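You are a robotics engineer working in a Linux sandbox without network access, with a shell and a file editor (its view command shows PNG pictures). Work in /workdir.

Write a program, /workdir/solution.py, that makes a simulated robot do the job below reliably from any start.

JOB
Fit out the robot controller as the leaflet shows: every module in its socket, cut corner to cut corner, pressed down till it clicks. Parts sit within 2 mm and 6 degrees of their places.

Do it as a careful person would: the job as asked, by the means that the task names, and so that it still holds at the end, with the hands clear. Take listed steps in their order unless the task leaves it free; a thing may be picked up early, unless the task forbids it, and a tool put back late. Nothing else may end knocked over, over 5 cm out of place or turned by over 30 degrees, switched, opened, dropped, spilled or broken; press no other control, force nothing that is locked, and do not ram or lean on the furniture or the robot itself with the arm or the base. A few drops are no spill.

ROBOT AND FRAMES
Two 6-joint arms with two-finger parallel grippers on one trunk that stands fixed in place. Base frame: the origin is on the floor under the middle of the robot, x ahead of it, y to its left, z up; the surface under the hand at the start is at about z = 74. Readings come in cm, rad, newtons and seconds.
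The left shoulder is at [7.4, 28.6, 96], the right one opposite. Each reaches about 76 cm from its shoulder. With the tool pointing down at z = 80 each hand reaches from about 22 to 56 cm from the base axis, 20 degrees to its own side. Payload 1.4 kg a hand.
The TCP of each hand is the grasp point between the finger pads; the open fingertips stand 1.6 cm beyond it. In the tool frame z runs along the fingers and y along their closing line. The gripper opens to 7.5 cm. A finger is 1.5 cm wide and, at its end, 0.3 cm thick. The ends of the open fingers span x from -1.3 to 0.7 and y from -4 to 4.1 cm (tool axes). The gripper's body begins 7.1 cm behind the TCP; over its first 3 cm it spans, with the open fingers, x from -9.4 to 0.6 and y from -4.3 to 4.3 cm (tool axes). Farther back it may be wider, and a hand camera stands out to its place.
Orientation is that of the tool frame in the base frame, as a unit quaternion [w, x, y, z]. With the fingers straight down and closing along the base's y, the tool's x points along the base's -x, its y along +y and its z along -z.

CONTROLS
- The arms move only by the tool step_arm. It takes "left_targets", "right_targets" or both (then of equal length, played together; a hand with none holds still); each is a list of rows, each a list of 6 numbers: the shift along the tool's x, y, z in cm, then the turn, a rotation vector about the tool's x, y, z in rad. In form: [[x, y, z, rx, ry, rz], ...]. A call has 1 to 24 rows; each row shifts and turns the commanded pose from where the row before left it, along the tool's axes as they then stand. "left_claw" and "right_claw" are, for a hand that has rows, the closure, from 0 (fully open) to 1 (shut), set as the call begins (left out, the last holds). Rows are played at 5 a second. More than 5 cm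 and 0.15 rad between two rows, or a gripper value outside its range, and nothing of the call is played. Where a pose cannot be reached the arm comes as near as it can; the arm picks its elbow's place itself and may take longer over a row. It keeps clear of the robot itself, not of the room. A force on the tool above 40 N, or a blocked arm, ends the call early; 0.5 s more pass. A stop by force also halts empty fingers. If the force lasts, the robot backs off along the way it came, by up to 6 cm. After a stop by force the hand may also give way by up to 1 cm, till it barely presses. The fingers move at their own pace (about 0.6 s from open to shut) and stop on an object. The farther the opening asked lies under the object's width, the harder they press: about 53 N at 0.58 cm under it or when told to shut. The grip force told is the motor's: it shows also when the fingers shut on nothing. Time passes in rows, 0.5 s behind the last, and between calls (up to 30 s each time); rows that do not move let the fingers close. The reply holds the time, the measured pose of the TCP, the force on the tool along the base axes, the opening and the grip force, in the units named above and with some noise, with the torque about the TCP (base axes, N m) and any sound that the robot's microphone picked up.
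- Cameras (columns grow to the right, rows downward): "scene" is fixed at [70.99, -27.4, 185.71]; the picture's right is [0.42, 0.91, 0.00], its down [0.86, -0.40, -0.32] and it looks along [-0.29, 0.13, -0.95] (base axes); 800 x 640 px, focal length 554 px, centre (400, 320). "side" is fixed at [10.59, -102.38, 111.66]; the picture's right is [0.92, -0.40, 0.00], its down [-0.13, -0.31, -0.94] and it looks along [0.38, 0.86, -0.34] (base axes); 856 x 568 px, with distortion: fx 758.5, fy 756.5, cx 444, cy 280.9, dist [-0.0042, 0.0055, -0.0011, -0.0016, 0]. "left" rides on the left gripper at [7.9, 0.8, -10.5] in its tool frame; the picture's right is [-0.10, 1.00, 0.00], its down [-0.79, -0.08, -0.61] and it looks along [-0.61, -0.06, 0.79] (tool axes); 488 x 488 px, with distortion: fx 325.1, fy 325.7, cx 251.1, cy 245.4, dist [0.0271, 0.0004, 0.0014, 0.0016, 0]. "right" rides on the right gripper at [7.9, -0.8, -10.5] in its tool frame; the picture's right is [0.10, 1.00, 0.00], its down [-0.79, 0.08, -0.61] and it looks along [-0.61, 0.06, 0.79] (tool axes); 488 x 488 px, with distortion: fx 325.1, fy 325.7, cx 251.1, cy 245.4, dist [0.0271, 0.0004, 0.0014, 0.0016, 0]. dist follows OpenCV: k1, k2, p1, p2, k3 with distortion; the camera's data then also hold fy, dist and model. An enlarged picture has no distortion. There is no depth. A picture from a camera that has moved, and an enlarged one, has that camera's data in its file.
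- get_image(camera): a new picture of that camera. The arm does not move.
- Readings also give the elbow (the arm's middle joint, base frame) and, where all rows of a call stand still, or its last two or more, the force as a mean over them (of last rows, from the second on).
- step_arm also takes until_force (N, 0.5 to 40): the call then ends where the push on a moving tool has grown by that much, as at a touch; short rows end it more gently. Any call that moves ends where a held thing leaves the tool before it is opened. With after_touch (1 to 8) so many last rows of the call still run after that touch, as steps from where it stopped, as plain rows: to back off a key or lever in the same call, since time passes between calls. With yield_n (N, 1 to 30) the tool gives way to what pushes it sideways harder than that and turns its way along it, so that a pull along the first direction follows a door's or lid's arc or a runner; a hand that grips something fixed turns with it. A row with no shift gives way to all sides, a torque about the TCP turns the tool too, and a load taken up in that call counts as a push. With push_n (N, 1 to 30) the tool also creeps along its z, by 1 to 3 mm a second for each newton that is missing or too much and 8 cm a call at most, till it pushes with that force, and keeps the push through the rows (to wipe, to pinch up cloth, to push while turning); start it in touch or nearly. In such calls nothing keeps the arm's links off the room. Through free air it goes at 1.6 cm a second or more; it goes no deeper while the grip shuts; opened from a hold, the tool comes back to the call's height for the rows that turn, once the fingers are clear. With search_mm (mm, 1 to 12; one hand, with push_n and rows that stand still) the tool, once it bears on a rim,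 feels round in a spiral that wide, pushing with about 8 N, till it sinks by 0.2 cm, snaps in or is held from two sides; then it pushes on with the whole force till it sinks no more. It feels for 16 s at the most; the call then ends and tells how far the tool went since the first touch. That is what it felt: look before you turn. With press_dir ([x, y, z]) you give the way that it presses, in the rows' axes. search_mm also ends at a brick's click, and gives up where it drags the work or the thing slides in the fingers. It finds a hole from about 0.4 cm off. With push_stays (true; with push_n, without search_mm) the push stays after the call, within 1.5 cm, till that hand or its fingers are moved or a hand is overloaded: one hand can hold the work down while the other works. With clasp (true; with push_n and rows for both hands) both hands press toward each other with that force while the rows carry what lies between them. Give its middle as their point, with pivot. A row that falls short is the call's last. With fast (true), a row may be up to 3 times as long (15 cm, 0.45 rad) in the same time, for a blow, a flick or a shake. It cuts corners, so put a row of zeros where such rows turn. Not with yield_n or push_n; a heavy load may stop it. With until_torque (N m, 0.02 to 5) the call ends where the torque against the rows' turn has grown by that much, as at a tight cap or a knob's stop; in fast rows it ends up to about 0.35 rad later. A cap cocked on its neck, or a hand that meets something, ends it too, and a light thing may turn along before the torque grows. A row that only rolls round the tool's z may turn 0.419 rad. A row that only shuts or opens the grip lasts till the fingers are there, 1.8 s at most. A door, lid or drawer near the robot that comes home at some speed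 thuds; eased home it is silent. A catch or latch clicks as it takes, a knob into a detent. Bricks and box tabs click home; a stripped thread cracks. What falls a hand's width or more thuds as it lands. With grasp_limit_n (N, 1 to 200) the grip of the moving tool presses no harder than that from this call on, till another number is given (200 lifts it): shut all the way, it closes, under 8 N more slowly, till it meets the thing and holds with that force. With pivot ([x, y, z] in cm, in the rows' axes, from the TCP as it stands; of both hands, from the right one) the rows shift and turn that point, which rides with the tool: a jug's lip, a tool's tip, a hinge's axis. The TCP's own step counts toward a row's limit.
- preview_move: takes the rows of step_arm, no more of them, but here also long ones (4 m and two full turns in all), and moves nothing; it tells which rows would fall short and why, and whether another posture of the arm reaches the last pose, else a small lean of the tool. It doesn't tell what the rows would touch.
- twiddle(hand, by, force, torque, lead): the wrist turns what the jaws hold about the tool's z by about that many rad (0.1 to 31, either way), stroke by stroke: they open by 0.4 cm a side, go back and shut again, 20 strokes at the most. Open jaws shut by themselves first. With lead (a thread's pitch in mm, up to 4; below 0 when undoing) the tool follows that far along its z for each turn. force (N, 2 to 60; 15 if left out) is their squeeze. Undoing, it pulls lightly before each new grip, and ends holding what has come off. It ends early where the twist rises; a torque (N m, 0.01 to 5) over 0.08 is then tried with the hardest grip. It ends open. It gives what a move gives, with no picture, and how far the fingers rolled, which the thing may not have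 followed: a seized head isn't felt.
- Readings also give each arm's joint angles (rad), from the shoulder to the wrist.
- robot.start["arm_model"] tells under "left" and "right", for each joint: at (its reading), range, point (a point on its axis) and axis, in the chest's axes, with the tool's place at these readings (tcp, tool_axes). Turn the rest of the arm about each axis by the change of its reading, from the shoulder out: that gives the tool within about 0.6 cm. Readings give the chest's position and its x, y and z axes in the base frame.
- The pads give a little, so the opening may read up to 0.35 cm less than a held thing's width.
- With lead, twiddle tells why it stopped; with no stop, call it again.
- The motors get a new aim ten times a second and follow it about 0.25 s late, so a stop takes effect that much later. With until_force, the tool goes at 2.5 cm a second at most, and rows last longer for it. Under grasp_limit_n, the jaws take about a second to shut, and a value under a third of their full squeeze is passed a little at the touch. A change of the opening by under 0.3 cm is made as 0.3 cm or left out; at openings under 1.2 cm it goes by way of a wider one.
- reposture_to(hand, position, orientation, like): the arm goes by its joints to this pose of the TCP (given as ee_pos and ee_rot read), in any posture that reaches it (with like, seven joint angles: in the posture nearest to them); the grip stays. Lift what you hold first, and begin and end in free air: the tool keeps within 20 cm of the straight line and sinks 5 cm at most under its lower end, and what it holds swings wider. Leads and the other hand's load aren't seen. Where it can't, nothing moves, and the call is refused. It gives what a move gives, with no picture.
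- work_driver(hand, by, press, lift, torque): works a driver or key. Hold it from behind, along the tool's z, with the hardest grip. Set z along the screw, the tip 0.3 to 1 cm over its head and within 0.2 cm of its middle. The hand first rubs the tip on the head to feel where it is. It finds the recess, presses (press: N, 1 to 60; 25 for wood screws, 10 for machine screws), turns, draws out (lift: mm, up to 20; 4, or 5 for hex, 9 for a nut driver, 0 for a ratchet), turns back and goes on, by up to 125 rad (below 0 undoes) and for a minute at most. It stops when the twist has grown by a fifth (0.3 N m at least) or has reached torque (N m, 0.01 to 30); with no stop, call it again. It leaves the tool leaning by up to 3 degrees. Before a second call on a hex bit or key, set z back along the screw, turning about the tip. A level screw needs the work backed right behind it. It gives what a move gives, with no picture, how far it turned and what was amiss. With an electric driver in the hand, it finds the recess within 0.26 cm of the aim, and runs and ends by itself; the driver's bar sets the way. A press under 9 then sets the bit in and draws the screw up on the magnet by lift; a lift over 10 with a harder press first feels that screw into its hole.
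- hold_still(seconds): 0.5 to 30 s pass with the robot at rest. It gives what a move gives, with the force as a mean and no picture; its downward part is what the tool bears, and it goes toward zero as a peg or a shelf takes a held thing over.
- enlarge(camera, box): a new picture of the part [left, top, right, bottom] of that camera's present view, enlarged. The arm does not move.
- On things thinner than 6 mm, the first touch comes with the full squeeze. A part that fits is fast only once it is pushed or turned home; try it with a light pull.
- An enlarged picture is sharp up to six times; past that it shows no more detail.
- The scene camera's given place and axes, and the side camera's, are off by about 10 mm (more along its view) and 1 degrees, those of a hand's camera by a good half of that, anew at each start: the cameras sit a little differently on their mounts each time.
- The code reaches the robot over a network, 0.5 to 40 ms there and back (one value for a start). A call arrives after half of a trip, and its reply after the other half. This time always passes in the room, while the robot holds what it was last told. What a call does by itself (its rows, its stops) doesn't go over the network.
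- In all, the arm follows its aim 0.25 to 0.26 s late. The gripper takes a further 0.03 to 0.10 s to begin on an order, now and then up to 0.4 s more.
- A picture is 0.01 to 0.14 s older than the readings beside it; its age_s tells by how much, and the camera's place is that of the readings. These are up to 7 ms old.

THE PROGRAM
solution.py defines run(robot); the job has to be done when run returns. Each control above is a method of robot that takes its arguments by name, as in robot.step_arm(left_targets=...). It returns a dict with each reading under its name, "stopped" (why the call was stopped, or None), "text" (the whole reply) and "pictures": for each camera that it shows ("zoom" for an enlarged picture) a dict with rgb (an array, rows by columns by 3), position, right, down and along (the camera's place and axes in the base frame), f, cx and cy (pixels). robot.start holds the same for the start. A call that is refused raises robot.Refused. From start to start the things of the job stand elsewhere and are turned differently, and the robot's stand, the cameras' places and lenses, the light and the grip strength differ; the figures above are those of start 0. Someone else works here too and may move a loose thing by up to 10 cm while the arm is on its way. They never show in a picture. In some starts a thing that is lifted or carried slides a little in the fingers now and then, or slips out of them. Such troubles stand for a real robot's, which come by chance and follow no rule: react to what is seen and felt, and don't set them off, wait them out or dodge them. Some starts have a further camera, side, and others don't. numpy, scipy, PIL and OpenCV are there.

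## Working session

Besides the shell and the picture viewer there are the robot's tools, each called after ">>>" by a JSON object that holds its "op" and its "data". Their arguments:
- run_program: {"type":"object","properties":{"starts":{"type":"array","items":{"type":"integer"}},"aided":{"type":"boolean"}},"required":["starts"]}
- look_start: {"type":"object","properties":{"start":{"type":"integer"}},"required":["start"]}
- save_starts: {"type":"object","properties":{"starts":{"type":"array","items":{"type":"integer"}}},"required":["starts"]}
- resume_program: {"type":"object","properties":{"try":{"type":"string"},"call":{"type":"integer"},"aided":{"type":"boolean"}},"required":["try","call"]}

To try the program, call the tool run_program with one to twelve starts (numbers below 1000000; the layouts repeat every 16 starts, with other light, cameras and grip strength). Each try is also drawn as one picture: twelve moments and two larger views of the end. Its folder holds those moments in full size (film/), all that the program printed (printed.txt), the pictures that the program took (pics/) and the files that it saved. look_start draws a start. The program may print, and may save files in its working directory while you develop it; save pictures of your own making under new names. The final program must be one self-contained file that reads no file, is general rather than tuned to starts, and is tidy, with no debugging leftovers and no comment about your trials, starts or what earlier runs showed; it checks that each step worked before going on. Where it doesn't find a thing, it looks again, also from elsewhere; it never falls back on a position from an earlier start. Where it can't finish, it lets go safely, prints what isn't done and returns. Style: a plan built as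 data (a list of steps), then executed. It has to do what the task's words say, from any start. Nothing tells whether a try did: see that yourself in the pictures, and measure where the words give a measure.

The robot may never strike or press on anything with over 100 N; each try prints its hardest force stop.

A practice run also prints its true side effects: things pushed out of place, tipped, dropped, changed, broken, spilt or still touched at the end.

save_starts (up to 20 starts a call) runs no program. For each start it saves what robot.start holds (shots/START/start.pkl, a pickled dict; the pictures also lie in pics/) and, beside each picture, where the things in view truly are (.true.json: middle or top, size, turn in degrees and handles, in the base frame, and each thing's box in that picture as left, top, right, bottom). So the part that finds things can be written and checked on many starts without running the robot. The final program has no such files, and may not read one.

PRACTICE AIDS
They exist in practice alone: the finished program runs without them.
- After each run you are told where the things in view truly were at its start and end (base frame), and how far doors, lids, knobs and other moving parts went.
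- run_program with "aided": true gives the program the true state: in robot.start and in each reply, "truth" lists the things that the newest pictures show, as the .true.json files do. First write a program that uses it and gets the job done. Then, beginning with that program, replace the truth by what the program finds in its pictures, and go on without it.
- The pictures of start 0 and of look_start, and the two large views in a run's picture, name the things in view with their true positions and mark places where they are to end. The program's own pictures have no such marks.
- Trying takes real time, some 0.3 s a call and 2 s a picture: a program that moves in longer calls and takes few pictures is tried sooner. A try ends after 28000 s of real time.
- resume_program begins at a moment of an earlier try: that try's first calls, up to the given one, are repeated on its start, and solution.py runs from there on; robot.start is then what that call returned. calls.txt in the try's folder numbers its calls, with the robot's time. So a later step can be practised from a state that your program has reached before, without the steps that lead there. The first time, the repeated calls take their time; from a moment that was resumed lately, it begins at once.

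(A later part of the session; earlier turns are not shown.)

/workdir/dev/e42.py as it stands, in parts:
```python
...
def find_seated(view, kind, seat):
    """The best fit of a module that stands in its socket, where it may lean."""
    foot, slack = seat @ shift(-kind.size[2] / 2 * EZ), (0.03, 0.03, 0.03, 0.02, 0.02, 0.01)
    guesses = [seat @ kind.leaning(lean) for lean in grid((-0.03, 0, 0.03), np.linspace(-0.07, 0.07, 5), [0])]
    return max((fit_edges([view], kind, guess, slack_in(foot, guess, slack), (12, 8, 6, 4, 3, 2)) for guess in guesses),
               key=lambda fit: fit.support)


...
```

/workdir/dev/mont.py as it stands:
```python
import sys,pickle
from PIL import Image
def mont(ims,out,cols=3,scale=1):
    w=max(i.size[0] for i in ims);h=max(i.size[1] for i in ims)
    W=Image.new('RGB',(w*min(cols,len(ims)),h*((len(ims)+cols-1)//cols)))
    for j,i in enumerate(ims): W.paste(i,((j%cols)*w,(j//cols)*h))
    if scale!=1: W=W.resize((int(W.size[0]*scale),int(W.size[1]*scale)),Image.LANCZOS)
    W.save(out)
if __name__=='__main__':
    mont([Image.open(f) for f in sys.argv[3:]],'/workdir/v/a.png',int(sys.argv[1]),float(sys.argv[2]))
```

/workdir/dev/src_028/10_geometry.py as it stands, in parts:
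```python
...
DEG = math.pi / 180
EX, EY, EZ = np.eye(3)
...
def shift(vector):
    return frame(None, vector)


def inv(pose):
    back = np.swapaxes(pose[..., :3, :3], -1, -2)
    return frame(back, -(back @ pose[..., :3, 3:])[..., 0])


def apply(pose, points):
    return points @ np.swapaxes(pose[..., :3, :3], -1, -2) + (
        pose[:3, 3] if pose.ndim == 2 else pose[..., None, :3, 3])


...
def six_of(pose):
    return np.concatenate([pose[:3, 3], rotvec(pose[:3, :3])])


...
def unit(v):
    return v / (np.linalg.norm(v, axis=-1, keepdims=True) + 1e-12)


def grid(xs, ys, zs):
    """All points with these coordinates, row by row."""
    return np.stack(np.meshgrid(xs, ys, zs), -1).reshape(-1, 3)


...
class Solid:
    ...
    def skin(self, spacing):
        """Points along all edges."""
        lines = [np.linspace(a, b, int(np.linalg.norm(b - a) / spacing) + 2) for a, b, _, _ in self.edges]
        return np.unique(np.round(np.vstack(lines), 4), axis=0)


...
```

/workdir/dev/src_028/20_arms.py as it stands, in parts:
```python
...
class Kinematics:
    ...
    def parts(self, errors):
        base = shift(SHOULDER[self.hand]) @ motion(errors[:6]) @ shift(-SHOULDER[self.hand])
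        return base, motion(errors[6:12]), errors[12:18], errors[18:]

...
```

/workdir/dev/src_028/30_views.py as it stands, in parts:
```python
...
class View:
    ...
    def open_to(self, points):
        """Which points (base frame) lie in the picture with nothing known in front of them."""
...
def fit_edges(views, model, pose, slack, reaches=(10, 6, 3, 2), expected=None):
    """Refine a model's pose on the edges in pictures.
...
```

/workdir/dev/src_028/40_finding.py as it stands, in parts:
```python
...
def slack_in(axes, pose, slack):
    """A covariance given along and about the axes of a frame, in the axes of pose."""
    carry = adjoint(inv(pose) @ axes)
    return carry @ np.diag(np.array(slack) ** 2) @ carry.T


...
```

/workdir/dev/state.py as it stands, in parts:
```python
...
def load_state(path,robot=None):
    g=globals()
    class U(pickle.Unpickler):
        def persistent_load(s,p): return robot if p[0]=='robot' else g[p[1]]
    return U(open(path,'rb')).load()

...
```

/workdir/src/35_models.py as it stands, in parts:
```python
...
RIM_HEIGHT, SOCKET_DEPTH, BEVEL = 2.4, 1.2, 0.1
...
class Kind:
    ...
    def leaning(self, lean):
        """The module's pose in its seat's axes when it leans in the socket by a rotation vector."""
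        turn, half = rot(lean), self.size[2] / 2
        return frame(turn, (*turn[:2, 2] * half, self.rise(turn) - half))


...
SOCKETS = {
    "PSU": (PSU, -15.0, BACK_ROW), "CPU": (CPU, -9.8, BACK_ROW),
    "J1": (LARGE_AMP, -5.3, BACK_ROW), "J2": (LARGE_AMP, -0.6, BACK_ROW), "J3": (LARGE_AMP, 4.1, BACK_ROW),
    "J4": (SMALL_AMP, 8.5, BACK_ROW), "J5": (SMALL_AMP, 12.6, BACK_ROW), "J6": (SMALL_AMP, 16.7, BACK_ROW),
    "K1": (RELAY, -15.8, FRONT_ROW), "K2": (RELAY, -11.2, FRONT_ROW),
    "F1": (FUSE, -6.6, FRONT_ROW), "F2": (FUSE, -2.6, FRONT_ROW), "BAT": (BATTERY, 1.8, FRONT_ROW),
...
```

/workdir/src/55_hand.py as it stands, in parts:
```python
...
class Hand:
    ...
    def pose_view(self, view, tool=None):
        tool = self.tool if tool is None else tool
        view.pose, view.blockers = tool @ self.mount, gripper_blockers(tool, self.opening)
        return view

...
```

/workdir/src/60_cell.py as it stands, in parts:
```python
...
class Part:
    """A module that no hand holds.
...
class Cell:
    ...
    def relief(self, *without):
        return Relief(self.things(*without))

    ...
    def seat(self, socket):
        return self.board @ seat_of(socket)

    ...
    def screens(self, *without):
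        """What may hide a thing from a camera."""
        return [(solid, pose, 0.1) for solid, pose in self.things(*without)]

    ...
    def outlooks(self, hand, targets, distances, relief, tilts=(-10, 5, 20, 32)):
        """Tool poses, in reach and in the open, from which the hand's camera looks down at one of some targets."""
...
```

```bash
cd /workdir/dev && cat > v1.py <<'E'
exec(open('/workdir/dev/lib.py').read())
for run,n,socket in (('140',405,'J1'),('135',179,'PSU'),('139',245,'PSU'),('141',457,'J2'),('141',971,'J4'),('132',344,'J1')):
    j=load_state(f'/workdir/runs/030_start{run}/state/{n}.pkl');c=j.cell;kind=SOCKETS[socket][0]
    part=Part(kind,c.seat(socket),socket,home=True);c.parts.append(part);relief=c.relief()
    for hand in c.hands.values():
        for far in (20,24,28):
            poses=c.outlooks(hand,[apply(part.pose,kind.size[2]/2*EZ)],(far,),relief) 
            rows=[]
            for pose in poses:
                view=hand.pose_view(hand.lens,pose);top=apply(part.pose,kind.skin[kind.skin[:,2]>kind.size[2]/2-BEVEL]);a=view.open_to(top).mean()
                view.blockers+=c.screens(part);sight=top.mean(0)-view.pose[:3,3]
                rows.append((unit(sight)[2],a,view.open_to(top).mean()))
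            rows=np.array(rows).reshape(-1,3)
            print(run,socket,hand.name,far,len(poses),'steep',(rows[:,0]<-.8).sum(),'open',np.sort(rows[rows[:,0]<-.8,2])[::-1][:6],np.sort(rows[rows[:,0]<-.8,1])[::-1][:3])
E
python v1.py; sed -n 1,135p ../src/35_models.py
```

```text
140 J1 left 20 0 steep 0 open [] []
140 J1 left 24 10 steep 3 open [1. 1. 1.] [1. 1. 1.]
140 J1 left 28 10 steep 3 open [1. 1. 1.] [1. 1. 1.]
140 J1 right 20 0 steep 0 open [] []
140 J1 right 24 4 steep 0 open [] []
140 J1 right 28 5 steep 1 open [1.] [1.]
135 PSU left 20 4 steep 0 open [] []
135 PSU left 24 23 steep 6 open [1. 1. 1. 1. 1. 1.] [1. 1. 1.]
135 PSU left 28 23 steep 6 open [1. 1. 1. 1. 1. 1.] [1. 1. 1.]
135 PSU right 20 2 steep 0 open [] []
135 PSU right 24 7 steep 2 open [1. 1.] [1. 1.]
135 PSU right 28 8 steep 2 open [1. 1.] [1. 1.]
139 PSU left 20 5 steep 0 open [] []
139 PSU left 24 22 steep 6 open [1. 1. 1. 1. 1. 1.] [1. 1. 1.]
139 PSU left 28 22 steep 6 open [1. 1. 1. 1. 1. 1.] [1. 1. 1.]
139 PSU right 20 0 steep 0 open [] []
139 PSU right 24 1 steep 0 open [] []
139 PSU right 28 2 steep 0 open [] []
141 J2 left 20 0 steep 0 open [] []
141 J2 left 24 8 steep 2 open [1. 1.] [1. 1.]
141 J2 left 28 8 steep 2 open [1. 1.] [1. 1.]
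141 J2 right 20 2 steep 0 open [] []
141 J2 right 24 23 steep 6 open [1. 1. 1. 1. 1. 1.] [1. 1. 1.]
141 J2 right 28 23 steep 6 open [1. 1. 1. 1. 1. 1.] [1. 1. 1.]
141 J4 left 20 0 steep 0 open [] []
141 J4 left 24 0 steep 0 open [] []
141 J4 left 28 4 steep 0 open [] []
141 J4 right 20 1 steep 0 open [] []
141 J4 right 24 20 steep 6 open [1. 1. 1. 1. 1. 1.] [1. 1. 1.]
141 J4 right 28 23 steep 6 open [1. 1. 1. 1. 1. 1.] [1. 1. 1.]
132 J1 left 20 4 steep 0 open [] []
132 J1 left 24 23 steep 6 open [1. 1. 1. 1. 1. 1.] [1. 1. 1.]
132 J1 left 28 23 steep 6 open [1. 1. 1. 1. 1. 1.] [1. 1. 1.]
132 J1 right 20 0 steep 0 open [] []
132 J1 right 24 6 steep 1 open [1.] [1.]
132 J1 right 28 6 steep 1 open [1.] [1.]

# ---------------------------------------------------------------- the things of the job
# A module's axes: x through its thickness, y along its length, z up from its foot.
# Its cut corner is at (+x, -y), and so is that of each socket in the board's axes.

TABLE = 74.0
RIM_HEIGHT, SOCKET_DEPTH, BEVEL = 2.4, 1.2, 0.1


def outline(width, length, cut, grow=0.0):
    cut, x, y = cut + grow * (2 - math.sqrt(2)), width / 2 + grow, length / 2 + grow
    return np.array([(-x, -y, 0), (x - cut, -y, 0), (x, cut - y, 0), (x, y, 0), (-x, y, 0)])


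class Kind:
    """A type of module: its shape and its looks."""

    def __init__(self, name, size, cut, colour, finned=False):
        self.name, self.size, self.cut, self.colour, self.finned = name, np.array(size, float), cut, colour, finned
        width, length, height = size
        self.weight = 0.0095 * width * length * height
        rings = [(-BEVEL, -height / 2), (0, BEVEL - height / 2), (0, height / 2 - BEVEL), (-BEVEL, height / 2)]
        self.shape = Solid(np.vstack([outline(width, length, cut, grow) + z * EZ for grow, z in rings]))
        self.body = Solid(np.vstack([outline(width, length, cut) + z * EZ for z in (-height / 2, height / 2)]))
        self.skin = self.body.skin(0.7)
        lines = [(a, b, None, 1) for a, b, _, _ in self.shape.edges]
        faces = [(i, j) for _, _, i, j in self.shape.edges]
        self.all_marks = marks_along(lines, max(size) / 22)
        self.beside = np.array(faces)[self.all_marks.lines]
        upright = np.abs(self.shape.normals[:, 2])
        self.bevelled = ((upright > 0.1) & (upright < 0.9))[self.beside].any(1)

    def marks(self, eye, focal):
        marks = self.all_marks
        facing = np.einsum("nk,njk->nj", unit(eye - marks.points), self.shape.normals[self.beside])
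        front, back = facing.max(1), facing.min(1)
        weights = np.where(back < 0, 1.0, np.where(self.bevelled, 0.2, 0.6))
        weights = weights * (front > 0) * ((back < 0) | (back > 0.08))
        marks = Marks(marks.points, marks.ways, marks.sides, weights, marks.lines)
        return marks[weights > 0]

    def rise(self, pose):
        """The height of the module's middle over what it rests on."""
        return -(self.shape.corners @ pose[2, :3]).min()

    def leaning(self, lean):
        """The module's pose in its seat's axes when it leans in the socket by a rotation vector."""
        turn, half = rot(lean), self.size[2] / 2
        return frame(turn, (*turn[:2, 2] * half, self.rise(turn) - half))


PSU = Kind("power supply", (4.0, 7.2, 6.4), 0.6, "plain")
CPU = Kind("processor module", (2.0, 7.2, 6.4), 0.6, "plain")
LARGE_AMP = Kind("large amplifier", (2.6, 7.2, 7.0), 0.6, "plain", finned=True)
SMALL_AMP = Kind("small amplifier", (2.0, 6.0, 5.6), 0.6, "blue", finned=True)
RELAY = Kind("safety relay", (2.2, 3.6, 4.2), 0.6, "yellow")
FUSE = Kind("fuse carrier", (1.4, 2.8, 3.2), 0.49, "orange")
BATTERY = Kind("backup battery", (2.4, 2.4, 4.0), 0.6, "purple")
GREEN = Kind("green terminal block", (1.8, 2.7, 3.0), 0.5, "green")
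RED = Kind("red terminal block", (1.8, 3.4, 3.0), 0.5, "red")
GREY = Kind("grey terminal block", (1.8, 4.2, 3.0), 0.5, "plain")

# The board's axes: x along its rows, y toward its back wall, the origin at the height of the sockets' rims.
BACK_ROW, FRONT_ROW = 3.74, -5.06
SOCKETS = {
    "PSU": (PSU, -15.0, BACK_ROW), "CPU": (CPU, -9.8, BACK_ROW),
    "J1": (LARGE_AMP, -5.3, BACK_ROW), "J2": (LARGE_AMP, -0.6, BACK_ROW), "J3": (LARGE_AMP, 4.1, BACK_ROW),
    "J4": (SMALL_AMP, 8.5, BACK_ROW), "J5": (SMALL_AMP, 12.6, BACK_ROW), "J6": (SMALL_AMP, 16.7, BACK_ROW),
    "K1": (RELAY, -15.8, FRONT_ROW), "K2": (RELAY, -11.2, FRONT_ROW),
    "F1": (FUSE, -6.6, FRONT_ROW), "F2": (FUSE, -2.6, FRONT_ROW), "BAT": (BATTERY, 1.8, FRONT_ROW),
    "X1": (GREEN, 6.6, FRONT_ROW), "X2": (RED, 11.3, FRONT_ROW), "X3": (GREY, 16.0, FRONT_ROW),
}


def seat_of(socket):
    """The pose of a module that is home in this socket, in the board's axes."""
    kind, x, y = SOCKETS[socket]
    return shift((x, y, kind.size[2] / 2 - SOCKET_DEPTH))


class BoardModel:
    """The edges of the sockets: both sides of the light rim, and the feet of the walls."""

    RINGS = ((0.35, 0, -1, 1.0), (0.15, 0, 1, 1.0), (0.33, -SOCKET_DEPTH, -1, 0.5), (0.04, -SOCKET_DEPTH, 1, 0.5))

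    def __init__(self):
        lines, notes = [], []
        for kind, x, y in SOCKETS.values():
            for ring, (grow, z, lighter, weight) in enumerate(self.RINGS):
                corners = outline(*kind.size[:2], kind.cut, grow) + (x, y, z)
                for a, b in zip(corners, np.roll(corners, -1, 0)):
                    outward = unit(np.cross(b - a, EZ))
                    lines.append((a, b, outward * lighter, weight))
                    notes.append((ring, *outward, x, y, *kind.size[:2] / 2))
        self.all_marks = marks_along(lines, 0.6)
        self.notes = np.array(notes)[self.all_marks.lines]

    def marks(self, eye, focal):
        ring, outward, middle, half = self.notes[:, 0], self.notes[:, 1:4], self.notes[:, 4:6], self.notes[:, 6:]
        sight = eye - self.all_marks.points
        facing = np.sum(unit(sight) * outward, 1)
        at_rim = self.all_marks.points + sight * SOCKET_DEPTH / np.maximum(sight[:, 2:], 0.1)
        beyond = (np.abs(at_rim[:, :2] - middle) - half).max(1)
        clear = ((ring < 2) | ((ring == 2) & (facing > 0.2) & (beyond < 1.4))
                 | ((ring == 3) & (facing < -0.2) & (beyond < -0.1)))
        scale = focal / np.linalg.norm(sight, axis=1) * np.sqrt(1 - facing ** 2)
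        return self.all_marks[clear & (scale > 5)]


BOARD = BoardModel()
BOARD_SOLIDS = (box((-19.7, -9.4, -RIM_HEIGHT), (19.7, 9.4, -SOCKET_DEPTH)),
                box((-17.4, -7.5, -SOCKET_DEPTH), (18.1, 7.7, 0)), box((-19.7, 8.8, -RIM_HEIGHT), (19.7, 9.4, 1.1)))


class LeafletModel:
    """The leaflet's outline. Its axes: the origin in the middle of its foot, x to its back, z up."""

    def __init__(self):
        slope = np.array([14.7, 0, 26.0])
        self.corners = np.array([21 * EY, -21 * EY, slope - 21 * EY, slope + 21 * EY])
        self.solid = Solid(np.vstack([self.corners, self.corners * (0, 1.04, 0) + 19 * EX]))
        inward = (slope, EY, -slope, -EY)
        self.all_marks = marks_along([(a, b, unit(side), 1) for a, b, side in
                                      zip(self.corners, np.roll(self.corners, -1, 0), inward)], 1.0)

    def marks(self, eye, focal):
        return self.all_marks


LEAFLET = LeafletModel()

# The robot itself: the deck that carries the arms and juts over the table's edge, the mast and the shoulders.
DECK = box((-9, -44, 78.5), (16.8, 44, 86.5))
ROBOT_SOLIDS = (DECK, box((-9, -5, TABLE), (2, 5, 170)), box((0, -35, TABLE), (11, -25, 115)),
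                box((0, 25, TABLE), (11, 35, 115)))
```

```bash
cd /workdir/dev && sed -n 110,224p ../src/30_views.py; cat > v2.py <<'E'
exec(open('/workdir/dev/lib.py').read())
from multiprocessing import Pool
def alt(view,kind,seat,nx,ny,reach,slack):
    foot=seat@shift(-kind.size[2]/2*EZ)
    guesses=[seat@kind.leaning(l) for l in grid(np.linspace(-.04,.04,nx),np.linspace(-.07,.07,ny),[0])]
    return max((fit_edges([view],kind,g,slack_in(foot,g,slack),reach) for g in guesses),key=lambda f:f.support)
def one(f):
    view,kind,seat,socket,t=load_state(f);out=[]
    for fit in (find_seated(view,kind,seat),alt(view,kind,seat,7,9,(6,4,3,2),(0.03,0.03,0.03,0.02,0.02,0.01))):
        d=six_of(inv(seat)@fit.pose);out.append((fit.support,d[3]/DEG,d[4]/DEG,np.linalg.norm(kind.leaning(d[3:]*(1,1,0))[:3,3])))
    return f,socket,np.array(out),t and t['tilt'],apply(inv(seat),view.pose[:3,3])
fs=sorted(glob.glob('/workdir/runs/030_*/cases/*seated.pkl'))
with Pool(8) as p: res=p.map(one,fs)
np.set_printoptions(precision=2)
for f,s,o,t,e in res:
    if o[0,0]<0.8 or abs(o[0,3]-o[1,3])>0.025: print(f[23:26],f[-15:-11],s,o[0],o[1],t,e.round(0))
E
nproc; time python v2.py
```

```text
def nearest_edges(view, marks, pixels, normal, reach):
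    """For each mark the offset (pixels) to the likeliest edge within reach, and that edge's contrast."""
    step = 1.0 if reach > 4 else 0.5
    count = int(math.ceil(reach / step)) + 2
    across = np.arange(-count, count + 1) * step
    tangent = normal[:, ::-1] * (1, -1)
    taps = (pixels[:, None, None] + across[None, :, None, None] * normal[:, None, None]
            + np.array([-3, -1.5, 0, 1.5, 3])[None, None, :, None] * tangent[:, None, None])
    colour = view.colours(taps).mean(2)
    change = (colour[:, 2:] - colour[:, :-2]) / step
    signed = np.any(marks.sides != 0, 1)[:, None]
    slope = np.where(signed, np.maximum(change.mean(-1), 0), np.sqrt((change ** 2).mean(-1)))
    before, middle, after, across = slope[:, :-2], slope[:, 1:-1], slope[:, 2:], across[2:-2]
    contrast = middle / (colour[:, 2:-2].mean(-1) + 14)
    liking = np.minimum(contrast, 0.25 + 0.1 * contrast) * np.exp(-(across / reach) ** 2)
    liking = liking * ((middle >= before) & (middle > after))
    best = np.arange(len(pixels)), liking.argmax(1)
    bow = np.minimum(before[best] - 2 * middle[best] + after[best], -1e-9)
    fine = np.clip(0.5 * (before[best] - after[best]) / bow, -0.5, 0.5)
    return across[best[1]] + fine * step, np.where(liking[best] > 0, contrast[best], 0)


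@dataclass
class Fit:
    pose: np.ndarray
    support: float = 0.0
    count: int = 0
    spread: np.ndarray = None


def visible_marks(view, model, pose):
    marks = model.marks(apply(inv(pose), view.pose[:3, 3]), view.f)
    return marks[view.open_to(apply(pose, marks.points))]


def fit_edges(views, model, pose, slack, reaches=(10, 6, 3, 2), expected=None):
    """Refine a model's pose on the edges in pictures.

    slack gives how far the pose may stray from expected, along and about the model's axes.
    """
    expected = pose if expected is None else expected
    slack = np.asarray(slack, float)
    stiffness = np.diag(slack ** -2.0) if slack.ndim == 1 else np.linalg.inv(slack)
    result = Fit(pose)
    for reach in reaches:
        rows, misses, weights, nominal = [], [], [], []
        for view in views:
            marks = visible_marks(view, model, pose)
            if len(marks) < 4:
                continue
            seen, pixels, normal = image_marks(view, marks, pose)
            miss, strength = nearest_edges(view, marks, pixels, normal, reach)
            slope = np.column_stack([normal, -np.sum(normal * seen[:, :2], 1) / seen[:, 2]])
            slope = (slope * view.f / seen[:, 2:]) @ (inv(view.pose) @ pose)[:3, :3]
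            rows.append(np.hstack([slope, np.cross(marks.points, slope)]))
            misses.append(miss)
            weights.append(marks.weights * np.clip((strength - 0.015) / 0.06, 0, 1))
            nominal.append(marks.weights)
        if not rows:
            return Fit(pose)
        rows, misses, weights, nominal = map(np.concatenate, (rows, misses, weights, nominal))
        drift, step = six_of(inv(expected) @ pose), np.zeros(6)
        for width in (1.0, 0.6, 0.4, 0.3, 0.3):
            scale = max(0.7, width * reach * 0.7)
            trust = weights / (1 + ((misses - rows @ step) / scale) ** 2) ** 2 / (2 * scale) ** 2
            normal_matrix = rows.T @ (rows * trust[:, None]) + stiffness
            step = np.linalg.solve(normal_matrix, rows.T @ (trust * misses) - stiffness @ drift)
        pose = pose @ motion(step)
        agree = weights * np.exp(-0.5 * ((misses - rows @ step) / 1.0) ** 2)
        result = Fit(pose, float(agree.sum() / nominal.sum()), len(rows), np.linalg.inv(normal_matrix))
    return result


def slide_search(view, model, poses, reach, keep=1):
    """Slide the model over the picture by up to reach pixels, from each of several poses.

    Gives (score, pose) for the best places; the slide is taken as a shift across the line of sight.
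    """
    shrink = max(1, int(round(reach / 30)))
    small = cv2.resize(np.log(view.image + 14), None, fx=1 / shrink, fy=1 / shrink, interpolation=cv2.INTER_AREA)
    gx, gy = (cv2.Sobel(small, cv2.CV_32F, *order) / 4 for order in ((1, 0), (0, 1)))
    span, maps = int(reach / shrink) + 1, {}

    def response(heading, signed):
        if (heading, signed) not in maps:
            change = gx * math.cos(heading * math.pi / 8) + gy * math.sin(heading * math.pi / 8)
            total = np.sqrt((gx ** 2 + gy ** 2).mean(-1))
            along = np.maximum(change.mean(-1), 0) if signed else np.sqrt((change ** 2).mean(-1))
            level = np.minimum(along, 0.2) / 0.2 * (along / (total + 0.01)) ** 4
            level = cv2.GaussianBlur(cv2.dilate(level.astype(np.float32), np.ones((3, 3))), (0, 0), 0.8)
            maps[heading, signed] = np.pad(level, span)
        return maps[heading, signed]

    found = []
    for pose in poses:
        marks = visible_marks(view, model, pose)
        if len(marks) < 8:
            continue
        marks = marks[::max(1, len(marks) // 250)]
        seen, pixels, normal = image_marks(view, marks, pose)
        cells = np.clip((pixels + 0.5) // shrink, 0, np.array(small.shape[1::-1]) - 1).astype(int)
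        headings = np.round(np.arctan2(normal[:, 1], normal[:, 0]) * 8 / math.pi).astype(int)
        total = np.zeros((2 * span + 1,) * 2, np.float32)
        for (u, v), heading, signed, weight in zip(cells, headings, np.any(marks.sides != 0, 1), marks.weights):
            level = response(heading % (16 if signed else 8), bool(signed))
            total += weight * level[v:v + 2 * span + 1, u:u + 2 * span + 1]
        total /= marks.weights.sum()
        for _ in range(keep):
            v, u = np.unravel_index(total.argmax(), total.shape)
            slide = np.array([u - span, v - span, 0]) * shrink * np.median(seen[:, 2]) / view.f
            found.append((float(total[v, u]), shift(view.pose[:3, :3] @ slide) @ pose))
            total[max(0, v - 4):v + 5, max(0, u - 4):u + 5] = 0
    return sorted(found, key=lambda pair: -pair[0])
2
135 0489 CPU [ 0.77 -0.04 -0.69  0.04] [ 0.77  0.22 -0.58  0.04] 1 [-5.  6. 18.]
135 0669 J2 [0.78 0.4  1.07 0.08] [0.78 0.35 0.97 0.07] 0 [ 5. -7. 22.]
135 0870 J1 [ 0.79  0.45 -0.61  0.06] [ 0.79  0.58 -0.68  0.07] 1 [ -6. -10.  20.]
137 0675 J4 [ 0.75  0.07 -0.26  0.01] [ 0.85  0.07 -0.63  0.03] 1 [ 0. -1. 19.]
137 0681 J4 [ 0.84  0.71 -0.53  0.06] [ 0.86  0.31 -0.5   0.04] 1 [ -2. -10.  20.]
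139 1054 J2 [ 0.73  0.13 -0.1   0.01] [ 0.73  0.13 -0.1   0.01] 0 [ 3. -1. 19.]
139 1186 J3 [ 0.75 -0.18 -0.41  0.03] [ 0.77  0.14 -0.55  0.04] 1 [ -4. -10.  21.]
139 1247 J4 [ 0.78  0.03 -0.56  0.03] [ 0.78  0.03 -0.55  0.03] 1 [-4. -9. 20.]
139 1453 J3 [ 0.78  0.19 -0.57  0.04] [ 0.79  0.06 -0.62  0.04] 1 [-3. -9. 20.]
140 0319 CPU [ 0.7  -0.09  0.77  0.05] [ 0.71 -0.04  1.03  0.06] 1 [  5. -10.  21.]
141 0184 PSU [ 0.76  1.78 -0.78  0.17] [ 0.77  1.78 -0.72  0.17] 2 [  3. -10.  20.]
141 0190 PSU [ 0.78  1.8  -0.82  0.17] [ 0.79  1.92 -0.78  0.18] 2 [  3. -10.  20.]
141 0209 PSU [ 0.82 -0.75  0.21  0.07] [ 0.81 -0.07  0.35  0.03] 1 [-7.  4. 17.]
real	0m59.899s
user	1m57.525s
sys	0m0.316s
```

```bash
cd /workdir && python dev/mont.py 3 1.0 runs/030_start140/dbg/0310_seated.jpg runs/030_start140/dbg/0319_seated.jpg runs/030_start139/dbg/1186_seated.jpg runs/030_start139/dbg/1192_seated.jpg runs/030_start139/dbg/1453_seated.jpg runs/030_start135/dbg/0669_seated.jpg; sed -n '/^\[30[0-9] /,/^\[321 /p' runs/030_start140/log.txt | cut -c1-160; sed -n '/^\[1179 /,/^\[1193 /p' runs/030_start139/log.txt | cut -c1-160
```

```text
[300 395]   push [ -0.  -0. -10.] off [-0.28  0.1   0.35] F [-2.1  0.1 11.2]
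[301 396] TEXT heard: snap
[301 396]   push [ -0.  -0. -14.] off [-0.24  0.11 -0.03] F [-3.4  2.1  9.6]
[302 398]   push [0. 0. 0.] off [0.04 0.04 0.1 ] F [ 2.7 -0.2  0. ]
[302 398]   PRESS home
[302 398] STRESS lean 45 1.11
[304 400]   grip 2.7 2.73 F [ 1.6 -1.1  0.5] lag -0.24
[309 408]   board 0.85 235 [ 0.09  0.53  0.2  -0.11 -0.02 -0.03]
[310 408]   SEATED CPU 0.91 179 [0.02 0.04 0.04] [-0.97  0.67  0.08] off 0.10 eye [ 5. -9. 21.] ([59.2, 14.7, 78.5], 1, [75.2, 81.7])
[314 412]   ANEW [1.89 2.54]
[318 415]   board 0.85 243 [ 0.22  0.75  0.34 -0.03 -0.04 -0.09]
[319 415]   SEATED CPU 0.7 182 [ 0.01 -0.02 -0.01] [-0.09  0.77 -0.22] off 0.05 eye [  5. -10.  21.] ([59.2, 14.7, 78.5], 1, [75.2, 81.7])
[321 415] PLAN left large amplifier (35.7,13.6,75.30)+x/0 yaw75 y45 -> (41.0,21.0,77.50)+z/0 yaw-120 q [ 39.96  27.29 144.66 -27.87 105.82  18.5 ]
[1179 1900]   board 0.81 307 [-0.11  0.49  0.04  0.07  0.07 -0.06]
[1180 1900]   SEATED J3 0.9 120 [0.01 0.05 0.04] [-0.68 -0.01  0.37] off 0.06 eye [ 1. -0. 20.] ([59.1, -4.1, 78.7], 1, [75.2, 82.3])
[1185 1906]   board 0.88 424 [ 0.   -0.05  0.    0.05  0.    0.19]
[1186 1906]   SEATED J3 0.75 171 [0.01 0.01 0.05] [-0.18 -0.41  0.15] off 0.03 eye [ -4. -10.  21.] ([59.1, -4.1, 78.7], 1, [75.2, 82.3])
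[1191 1915]   board 0.76 450 [-0.14 -0.05 -0.03  0.    0.04  0.05]
[1192 1915]   SEATED J3 0.88 167 [-0.01  0.06  0.  ] [-0.74 -0.08  0.35] off 0.07 eye [ 9. -4. 21.] ([59.1, -4.1, 78.7], 1, [75.2, 82.3])
[1194 1915] PLAN right small amplifier (41.8,1.1,75.00)+x/0 yaw136 y40 -> J4 q [ 45.63  33.56 138.66 -46.05  88.66  -2.29]
[1197 1922]   ANEW [0.18 0.35]
[1199 1922]   near small amplifier 0.92 177 (41.7,1.2,75.00)+x/0 yaw136 off [-0.1   0.08  0.  ] 0.4 0.4s
[1201 1925]   sink [-0.04 -0.    0.05] 0.4 lag 0.03
[1202 1925]   near small amplifier 0.89 177 (41.7,1.2,74.99)+x/0 yaw136 off [-0.    0.02 -0.01] 0.1 0.4s
[1205 1928]   sink [ 0.07 -0.02 -0.04] 0.2 lag 0.1
[1207 1929]   sink [0.07 0.08 0.09] 0.3 lag 0.12
[1209 1931]   grip 0 5.93 F [-0.2 -0.1  0.6] lag 0.0
[1211 1933]   held small amplifier 0.91 100 off [ 0.06  0.01 -0.02] [-0.11  0.03  0.02] y 0.01 0.3s
[1215 1942]   held small amplifier 0.89 100 off [ 0.   -0.    0.01] [ 0.06  0.   -0.02] y 0.01 0.5s
[1218 1944]   sink [-0.01  0.06  0.03] 0.5 lag -0.26
[1219 1944]   board 0.86 302 [ 0.09  0.01 -0.04 -0.03  0.07 -0.15]
[1220 1944]   held small amplifier 0.87 102 off [ 0.01 -0.   -0.01] [-0.    0.03  0.01] y 0.01 0.3s
[1227 1950]   sink [-0.03 -0.03 -0.32] 0.3 lag -0.55
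[1229 1953]   push [-0. -0. -4.] off [-0.14  0.06  0.45] F [ 3.1 -0.4  4.2]
[1230 1954]   push [-0. -0. -7.] off [-0.2  -0.05  0.2 ] F [-2.4  0.5  6. ]
[1231 1956]   push [ -0.  -0. -10.] off [-0.2  -0.04  0.07] F [ 1.7 -0.1  8.8]
[1232 1958]   push [ -0.  -0. -14.] off [-0.25 -0.08  0.02] F [-1.7  0.3  7.8]
[1233 1961]   push [ -0.  -0. -18.] off [-0.24 -0.08 -0.03] F [-1.3  0.7  6.9]
[1234 1965] TEXT heard: snap
[1234 1965]   push [ -0.  -0. -23.] off [-0.26 -0.1  -0.36] F [-0.7  0.4  7.1]
[1235 1966]   push [0. 0. 0.] off [-0.23  0.23  0.05] F [-2.9 -0.8 -0.5]
[1235 1966]   PRESS home
[1235 1966] STRESS lean 180 0.74
[1237 1969]   grip 6.7 6.73 F [1.5 0.6 0. ] lag -0.71
[1240 1972]   board 0.86 298 [-0.1  -0.11 -0.    0.12 -0.03  0.11]
[1241 1972]   SEATED J4 0.84 117 [-0.02 -0.    0.  ] [ 0.03 -0.43 -0.43] off 0.02 eye [ 0. -0. 19.] ([59.1, -8.5, 78.0], 1, [75.2, 80.8])
[1246 1978]   board 0.91 339 [ 0.03 -0.1  -0.03  0.03 -0.02  0.22]
[1247 1978]   SEATED J4 0.78 167 [-0.03 -0.02  0.08] [ 0.03 -0.56 -0.42] off 0.03 eye [-4. -9. 20.] ([59.1, -8.5, 78.0], 1, [75.2, 80.8])
[1251 1978] TROUBLE the large amplifier is not seen in J2
[1271 2009]   identify large amplifier 4 1 0.8 (63.1,-0.1,78.73)+z/1 yaw-89 14.2s
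[1271 2009] FOUND large amplifier (63.0,-0.0,78.70)+z/0 yaw-90 J2 truth [63.03  0.27 78.7 ] tilt 0 [75.2, 82.2]
[1271 2009] PLAN tamp left [0.  0.  3.5] slant 30 J2
[1275 2031]   board 0.93 143 [ 0.12 -0.04 -0.04 -0.02 -0.09 -0.08]
[1283 2037]   sink [-0.05  0.04 -0.14] 0.2 lag 0.31
[1285 2040]   push [-0. -0. -4.] off [-0.16 -0.05  0.02] F [0.8 0.3 5.3]
[1286 2041]   push [-0. -0. -7.] off [-0.26 -0.11 -0.11] F [ 0.2 -0.6  8. ]
[1287 2043]   push [ -0.  -0. -10.] off [-0.31 -0.17 -0.13] F [-0.4  0.3  7.2]
[1288 2046]   push [ -0.  -0. -14.] off [-0.23 -0.02 -0.07] F [1.8 0.2 7.5]
[1289 2050]   push [ -0.  -0. -18.] off [-0.23  0.04 -0.12] F [-3.8  1.8  8. ]
[1290 2054]   push [ -0.  -0. -23.] off [-0.25  0.03 -0.15] F [-3.3  2.1  7.7]
[1291 2057] STOPPED stopped in row 13 (left hand): the arm was blocked (hand on something outside); the commanded pose is now the measured one
[1291 2057]   push [ -0.  -0. -28.] off [ 0.37 -0.93  0.88] F [-3.2  1.8  1.7]
[1292 2059]   push [0. 0. 0.] off [-0.53 -0.24 -0.8 ] F [ 1.8 -1.1  1.6]
[1292 2059]   PRESS tipped
[1293 2060] TROUBLE the large amplifier does not click in J2
[1298 2069]   ANEW [0.46 0.57]
[1313 2084]   identify large amplifier 4 1 0.81 (63.1,-0.0,78.73)+z/1 yaw-89 3.6s
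[1313 2084] FOUND large amplifier (63.0,-0.0,78.70)+z/0 yaw-90 J2 truth [63.03  0.27 78.7 ] tilt 0 [75.2, 82.2]
[1313 2084] PLAN tamp right [0.  0.  3.5] slant 30 J2
[1319 2103]   board 0.92 222 [-0.08 -0.07 -0.03 -0.03  0.    0.18]
[1327 2109]   sink [-0.03  0.12  0.01] 0.1 lag 0.48
[1329 2112]   push [-0. -0. -4.] off [-0.24 -0.2  -0.11] F [-0.2 -1.3  4.8]
[1330 2114]   push [-0. -0. -7.] off [-0.37 -0.15 -0.3 ] F [-3.3 -1.1  7.4]
[1331 2115]   push [ -0.  -0. -10.] off [-0.33 -0.19 -0.27] F [-1.3 -1.1  8.4]
[1332 2118]   push [ -0.  -0. -14.] off [-0.34 -0.19 -0.28] F [-1.7 -1.   6.2]
[1333 2122]   push [ -0.  -0. -18.] off [-0.35 -0.17 -0.27] F [-1.7 -0.6  6.6]
[1334 2127]   push [ -0.  -0. -23.] off [-0.34 -0.17 -0.26] F [-0.8 -0.5  7.1]
[1335 2130] STOPPED stopped in row 13 (right hand): the arm was blocked (hand on something outside); the commanded pose is now the measured one
[1335 2130]   push [ -0.  -0. -28.] off [0.53 0.68 0.73] F [-3.2 -1.7  2. ]
[1336 2131]   push [0. 0. 0.] off [-0.17 -0.04 -0.76] F [-0.3  0.4  1.6]
[1336 2131]   PRESS tipped
[1337 2133] TROUBLE the large amplifier does not click in J2
[1340 2140] TROUBLE the right arm was stopped on its way
[1359 2164]   identify large amplifier 4 1 0.79 (63.1,-0.1,78.62)+z/0 yaw-89 74.6s
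[1359 2164] FOUND large amplifier (63.0,-0.0,78.70)+z/0 yaw-90 J2 truth [63.03  0.27 78.7 ] tilt 0 [75.2, 82.2]
[1359 2164] PLAN tamp right [0.  0.  3.5] slant 30 J2
[1366 2212]   board 0.82 194 [-0.17 -0.1  -0.04  0.07 -0.08  0.04]
[1373 2217]   sink [-0.05  0.01 -0.01] 0.4 lag 0.7
[1375 2220]   push [-0. -0. -4.] off [-0.21 -0.07 -0.03] F [-1.7  0.   5.7]
[1376 2222]   push [-0. -0. -7.] off [-0.29 -0.05 -0.18] F [-0.9 -0.5  7.5]
[1377 2223]   push [ -0.  -0. -10.] off [-0.24 -0.15 -0.15] F [1.4 2.2 8.1]
[1378 2226]   push [ -0.  -0. -14.] off [-0.29 -0.1  -0.18] F [-1.6 -0.7  6.6]
[1379 2230]   push [ -0.  -0. -18.] off [-0.28 -0.11 -0.17] F [-0.9 -0.6  6.7]
[1380 2235]   push [ -0.  -0. -23.] off [-0.29 -0.1  -0.17] F [-1.4 -0.9  6.4]
[1381 2238] STOPPED stopped in row 13 (right hand): the arm was blocked (hand on something outside); the commanded pose is now the measured one
[1381 2238]   push [ -0.  -0. -28.] off [0.51 0.34 0.69] F [-3.7 -2.7  1.6]
[1382 2239]   push [0. 0. 0.] off [ 0.04  0.04 -0.66] F [-0.4 -0.2  3. ]
[1382 2239]   PRESS outside
[1383 2240] TROUBLE the large amplifier does not click in J2
[1386 2249] TROUBLE the right arm was stopped on its way
[1405 2273]   identify large amplifier 4 1 0.8 (63.0,-0.0,78.78)+z/0 yaw-90 2.7s
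[1405 2273] FOUND large amplifier (63.0,-0.0,78.70)+z/0 yaw-90 J2 truth [63.03  0.27 78.7 ] tilt 0 [75.2, 82.2]
[1405 2273] PLAN tamp left [0.  0.  3.5] slant 30 J2
[1408 2279]   board 0.87 212 [-0.04  0.03  0.05  0.05  0.03  0.11]
[1416 2285]   sink [-0.03 -0.09  0.04] 0.1 lag 0.71
[1418 2288]   push [-0. -0. -4.] off [-0.28  0.09 -0.04] F [-0.2  0.2  5.9]
[1419 2289]   push [-0. -0. -7.] off [-0.37  0.07 -0.18] F [0.  0.1 8.4]
[1420 2291]   push [ -0.  -0. -10.] off [-0.39  0.02 -0.18] F [-0.8  0.3  7. ]
[1421 2294]   push [ -0.  -0. -14.] off [-0.35  0.08 -0.19] F [-0.9  0.5  7.8]
[1422 2298]   push [ -0.  -0. -18.] off [-0.34  0.07 -0.16] F [ 0.4 -1.4  7.9]
[1423 2303]   push [ -0.  -0. -23.] off [-0.38 -0.01 -0.17] F [-1.6 -0.1  7.7]
[1424 2306] STOPPED stopped in row 13 (left hand): the arm was blocked (hand on something outside); the commanded pose is now the measured one
[1424 2306]   push [ -0.  -0. -28.] off [ 0.73 -0.76  0.95] F [-1.   0.9  1.6]
[1425 2307]   push [0. 0. 0.] off [-0.42 -0.09 -0.94] F [-0.6 -1.   1.3]
[1425 2307]   PRESS tipped
[1426 2308] TROUBLE the large amplifier does not click in J2
[1430 2312]   ANEW [0.37 0.53]
[1445 2326]   identify large amplifier 4 1 0.79 (63.1,-0.1,78.74)+z/1 yaw-89 81.0s
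[1445 2326] FOUND large amplifier (63.0,-0.0,78.70)+z/0 yaw-90 J2 truth [63.03  0.27 78.7 ] tilt 0 [75.2, 82.2]
[1452 2373]   board 0.91 347 [-0.   -0.03 -0.    0.04 -0.    0.17]
[1453 2373]   SEATED J3 0.78 171 [-0.02 -0.    0.11] [ 0.19 -0.57  0.12] off 0.04 eye [-3. -9. 20.] ([59.1, -4.1, 78.7], 1, [75.2, 82.3])
[1456 2375]   board 0.9 348 [-0.   -0.02 -0.02  0.03 -0.04  0.16]
[1457 2375]   SEATED J4 0.89 165 [-0.04 -0.02  0.08] [ 0.1  -0.61 -0.41] off 0.03 eye [-8. -9. 21.] ([59.1, -8.5, 78.0], 1, [75.2, 80.8])
```

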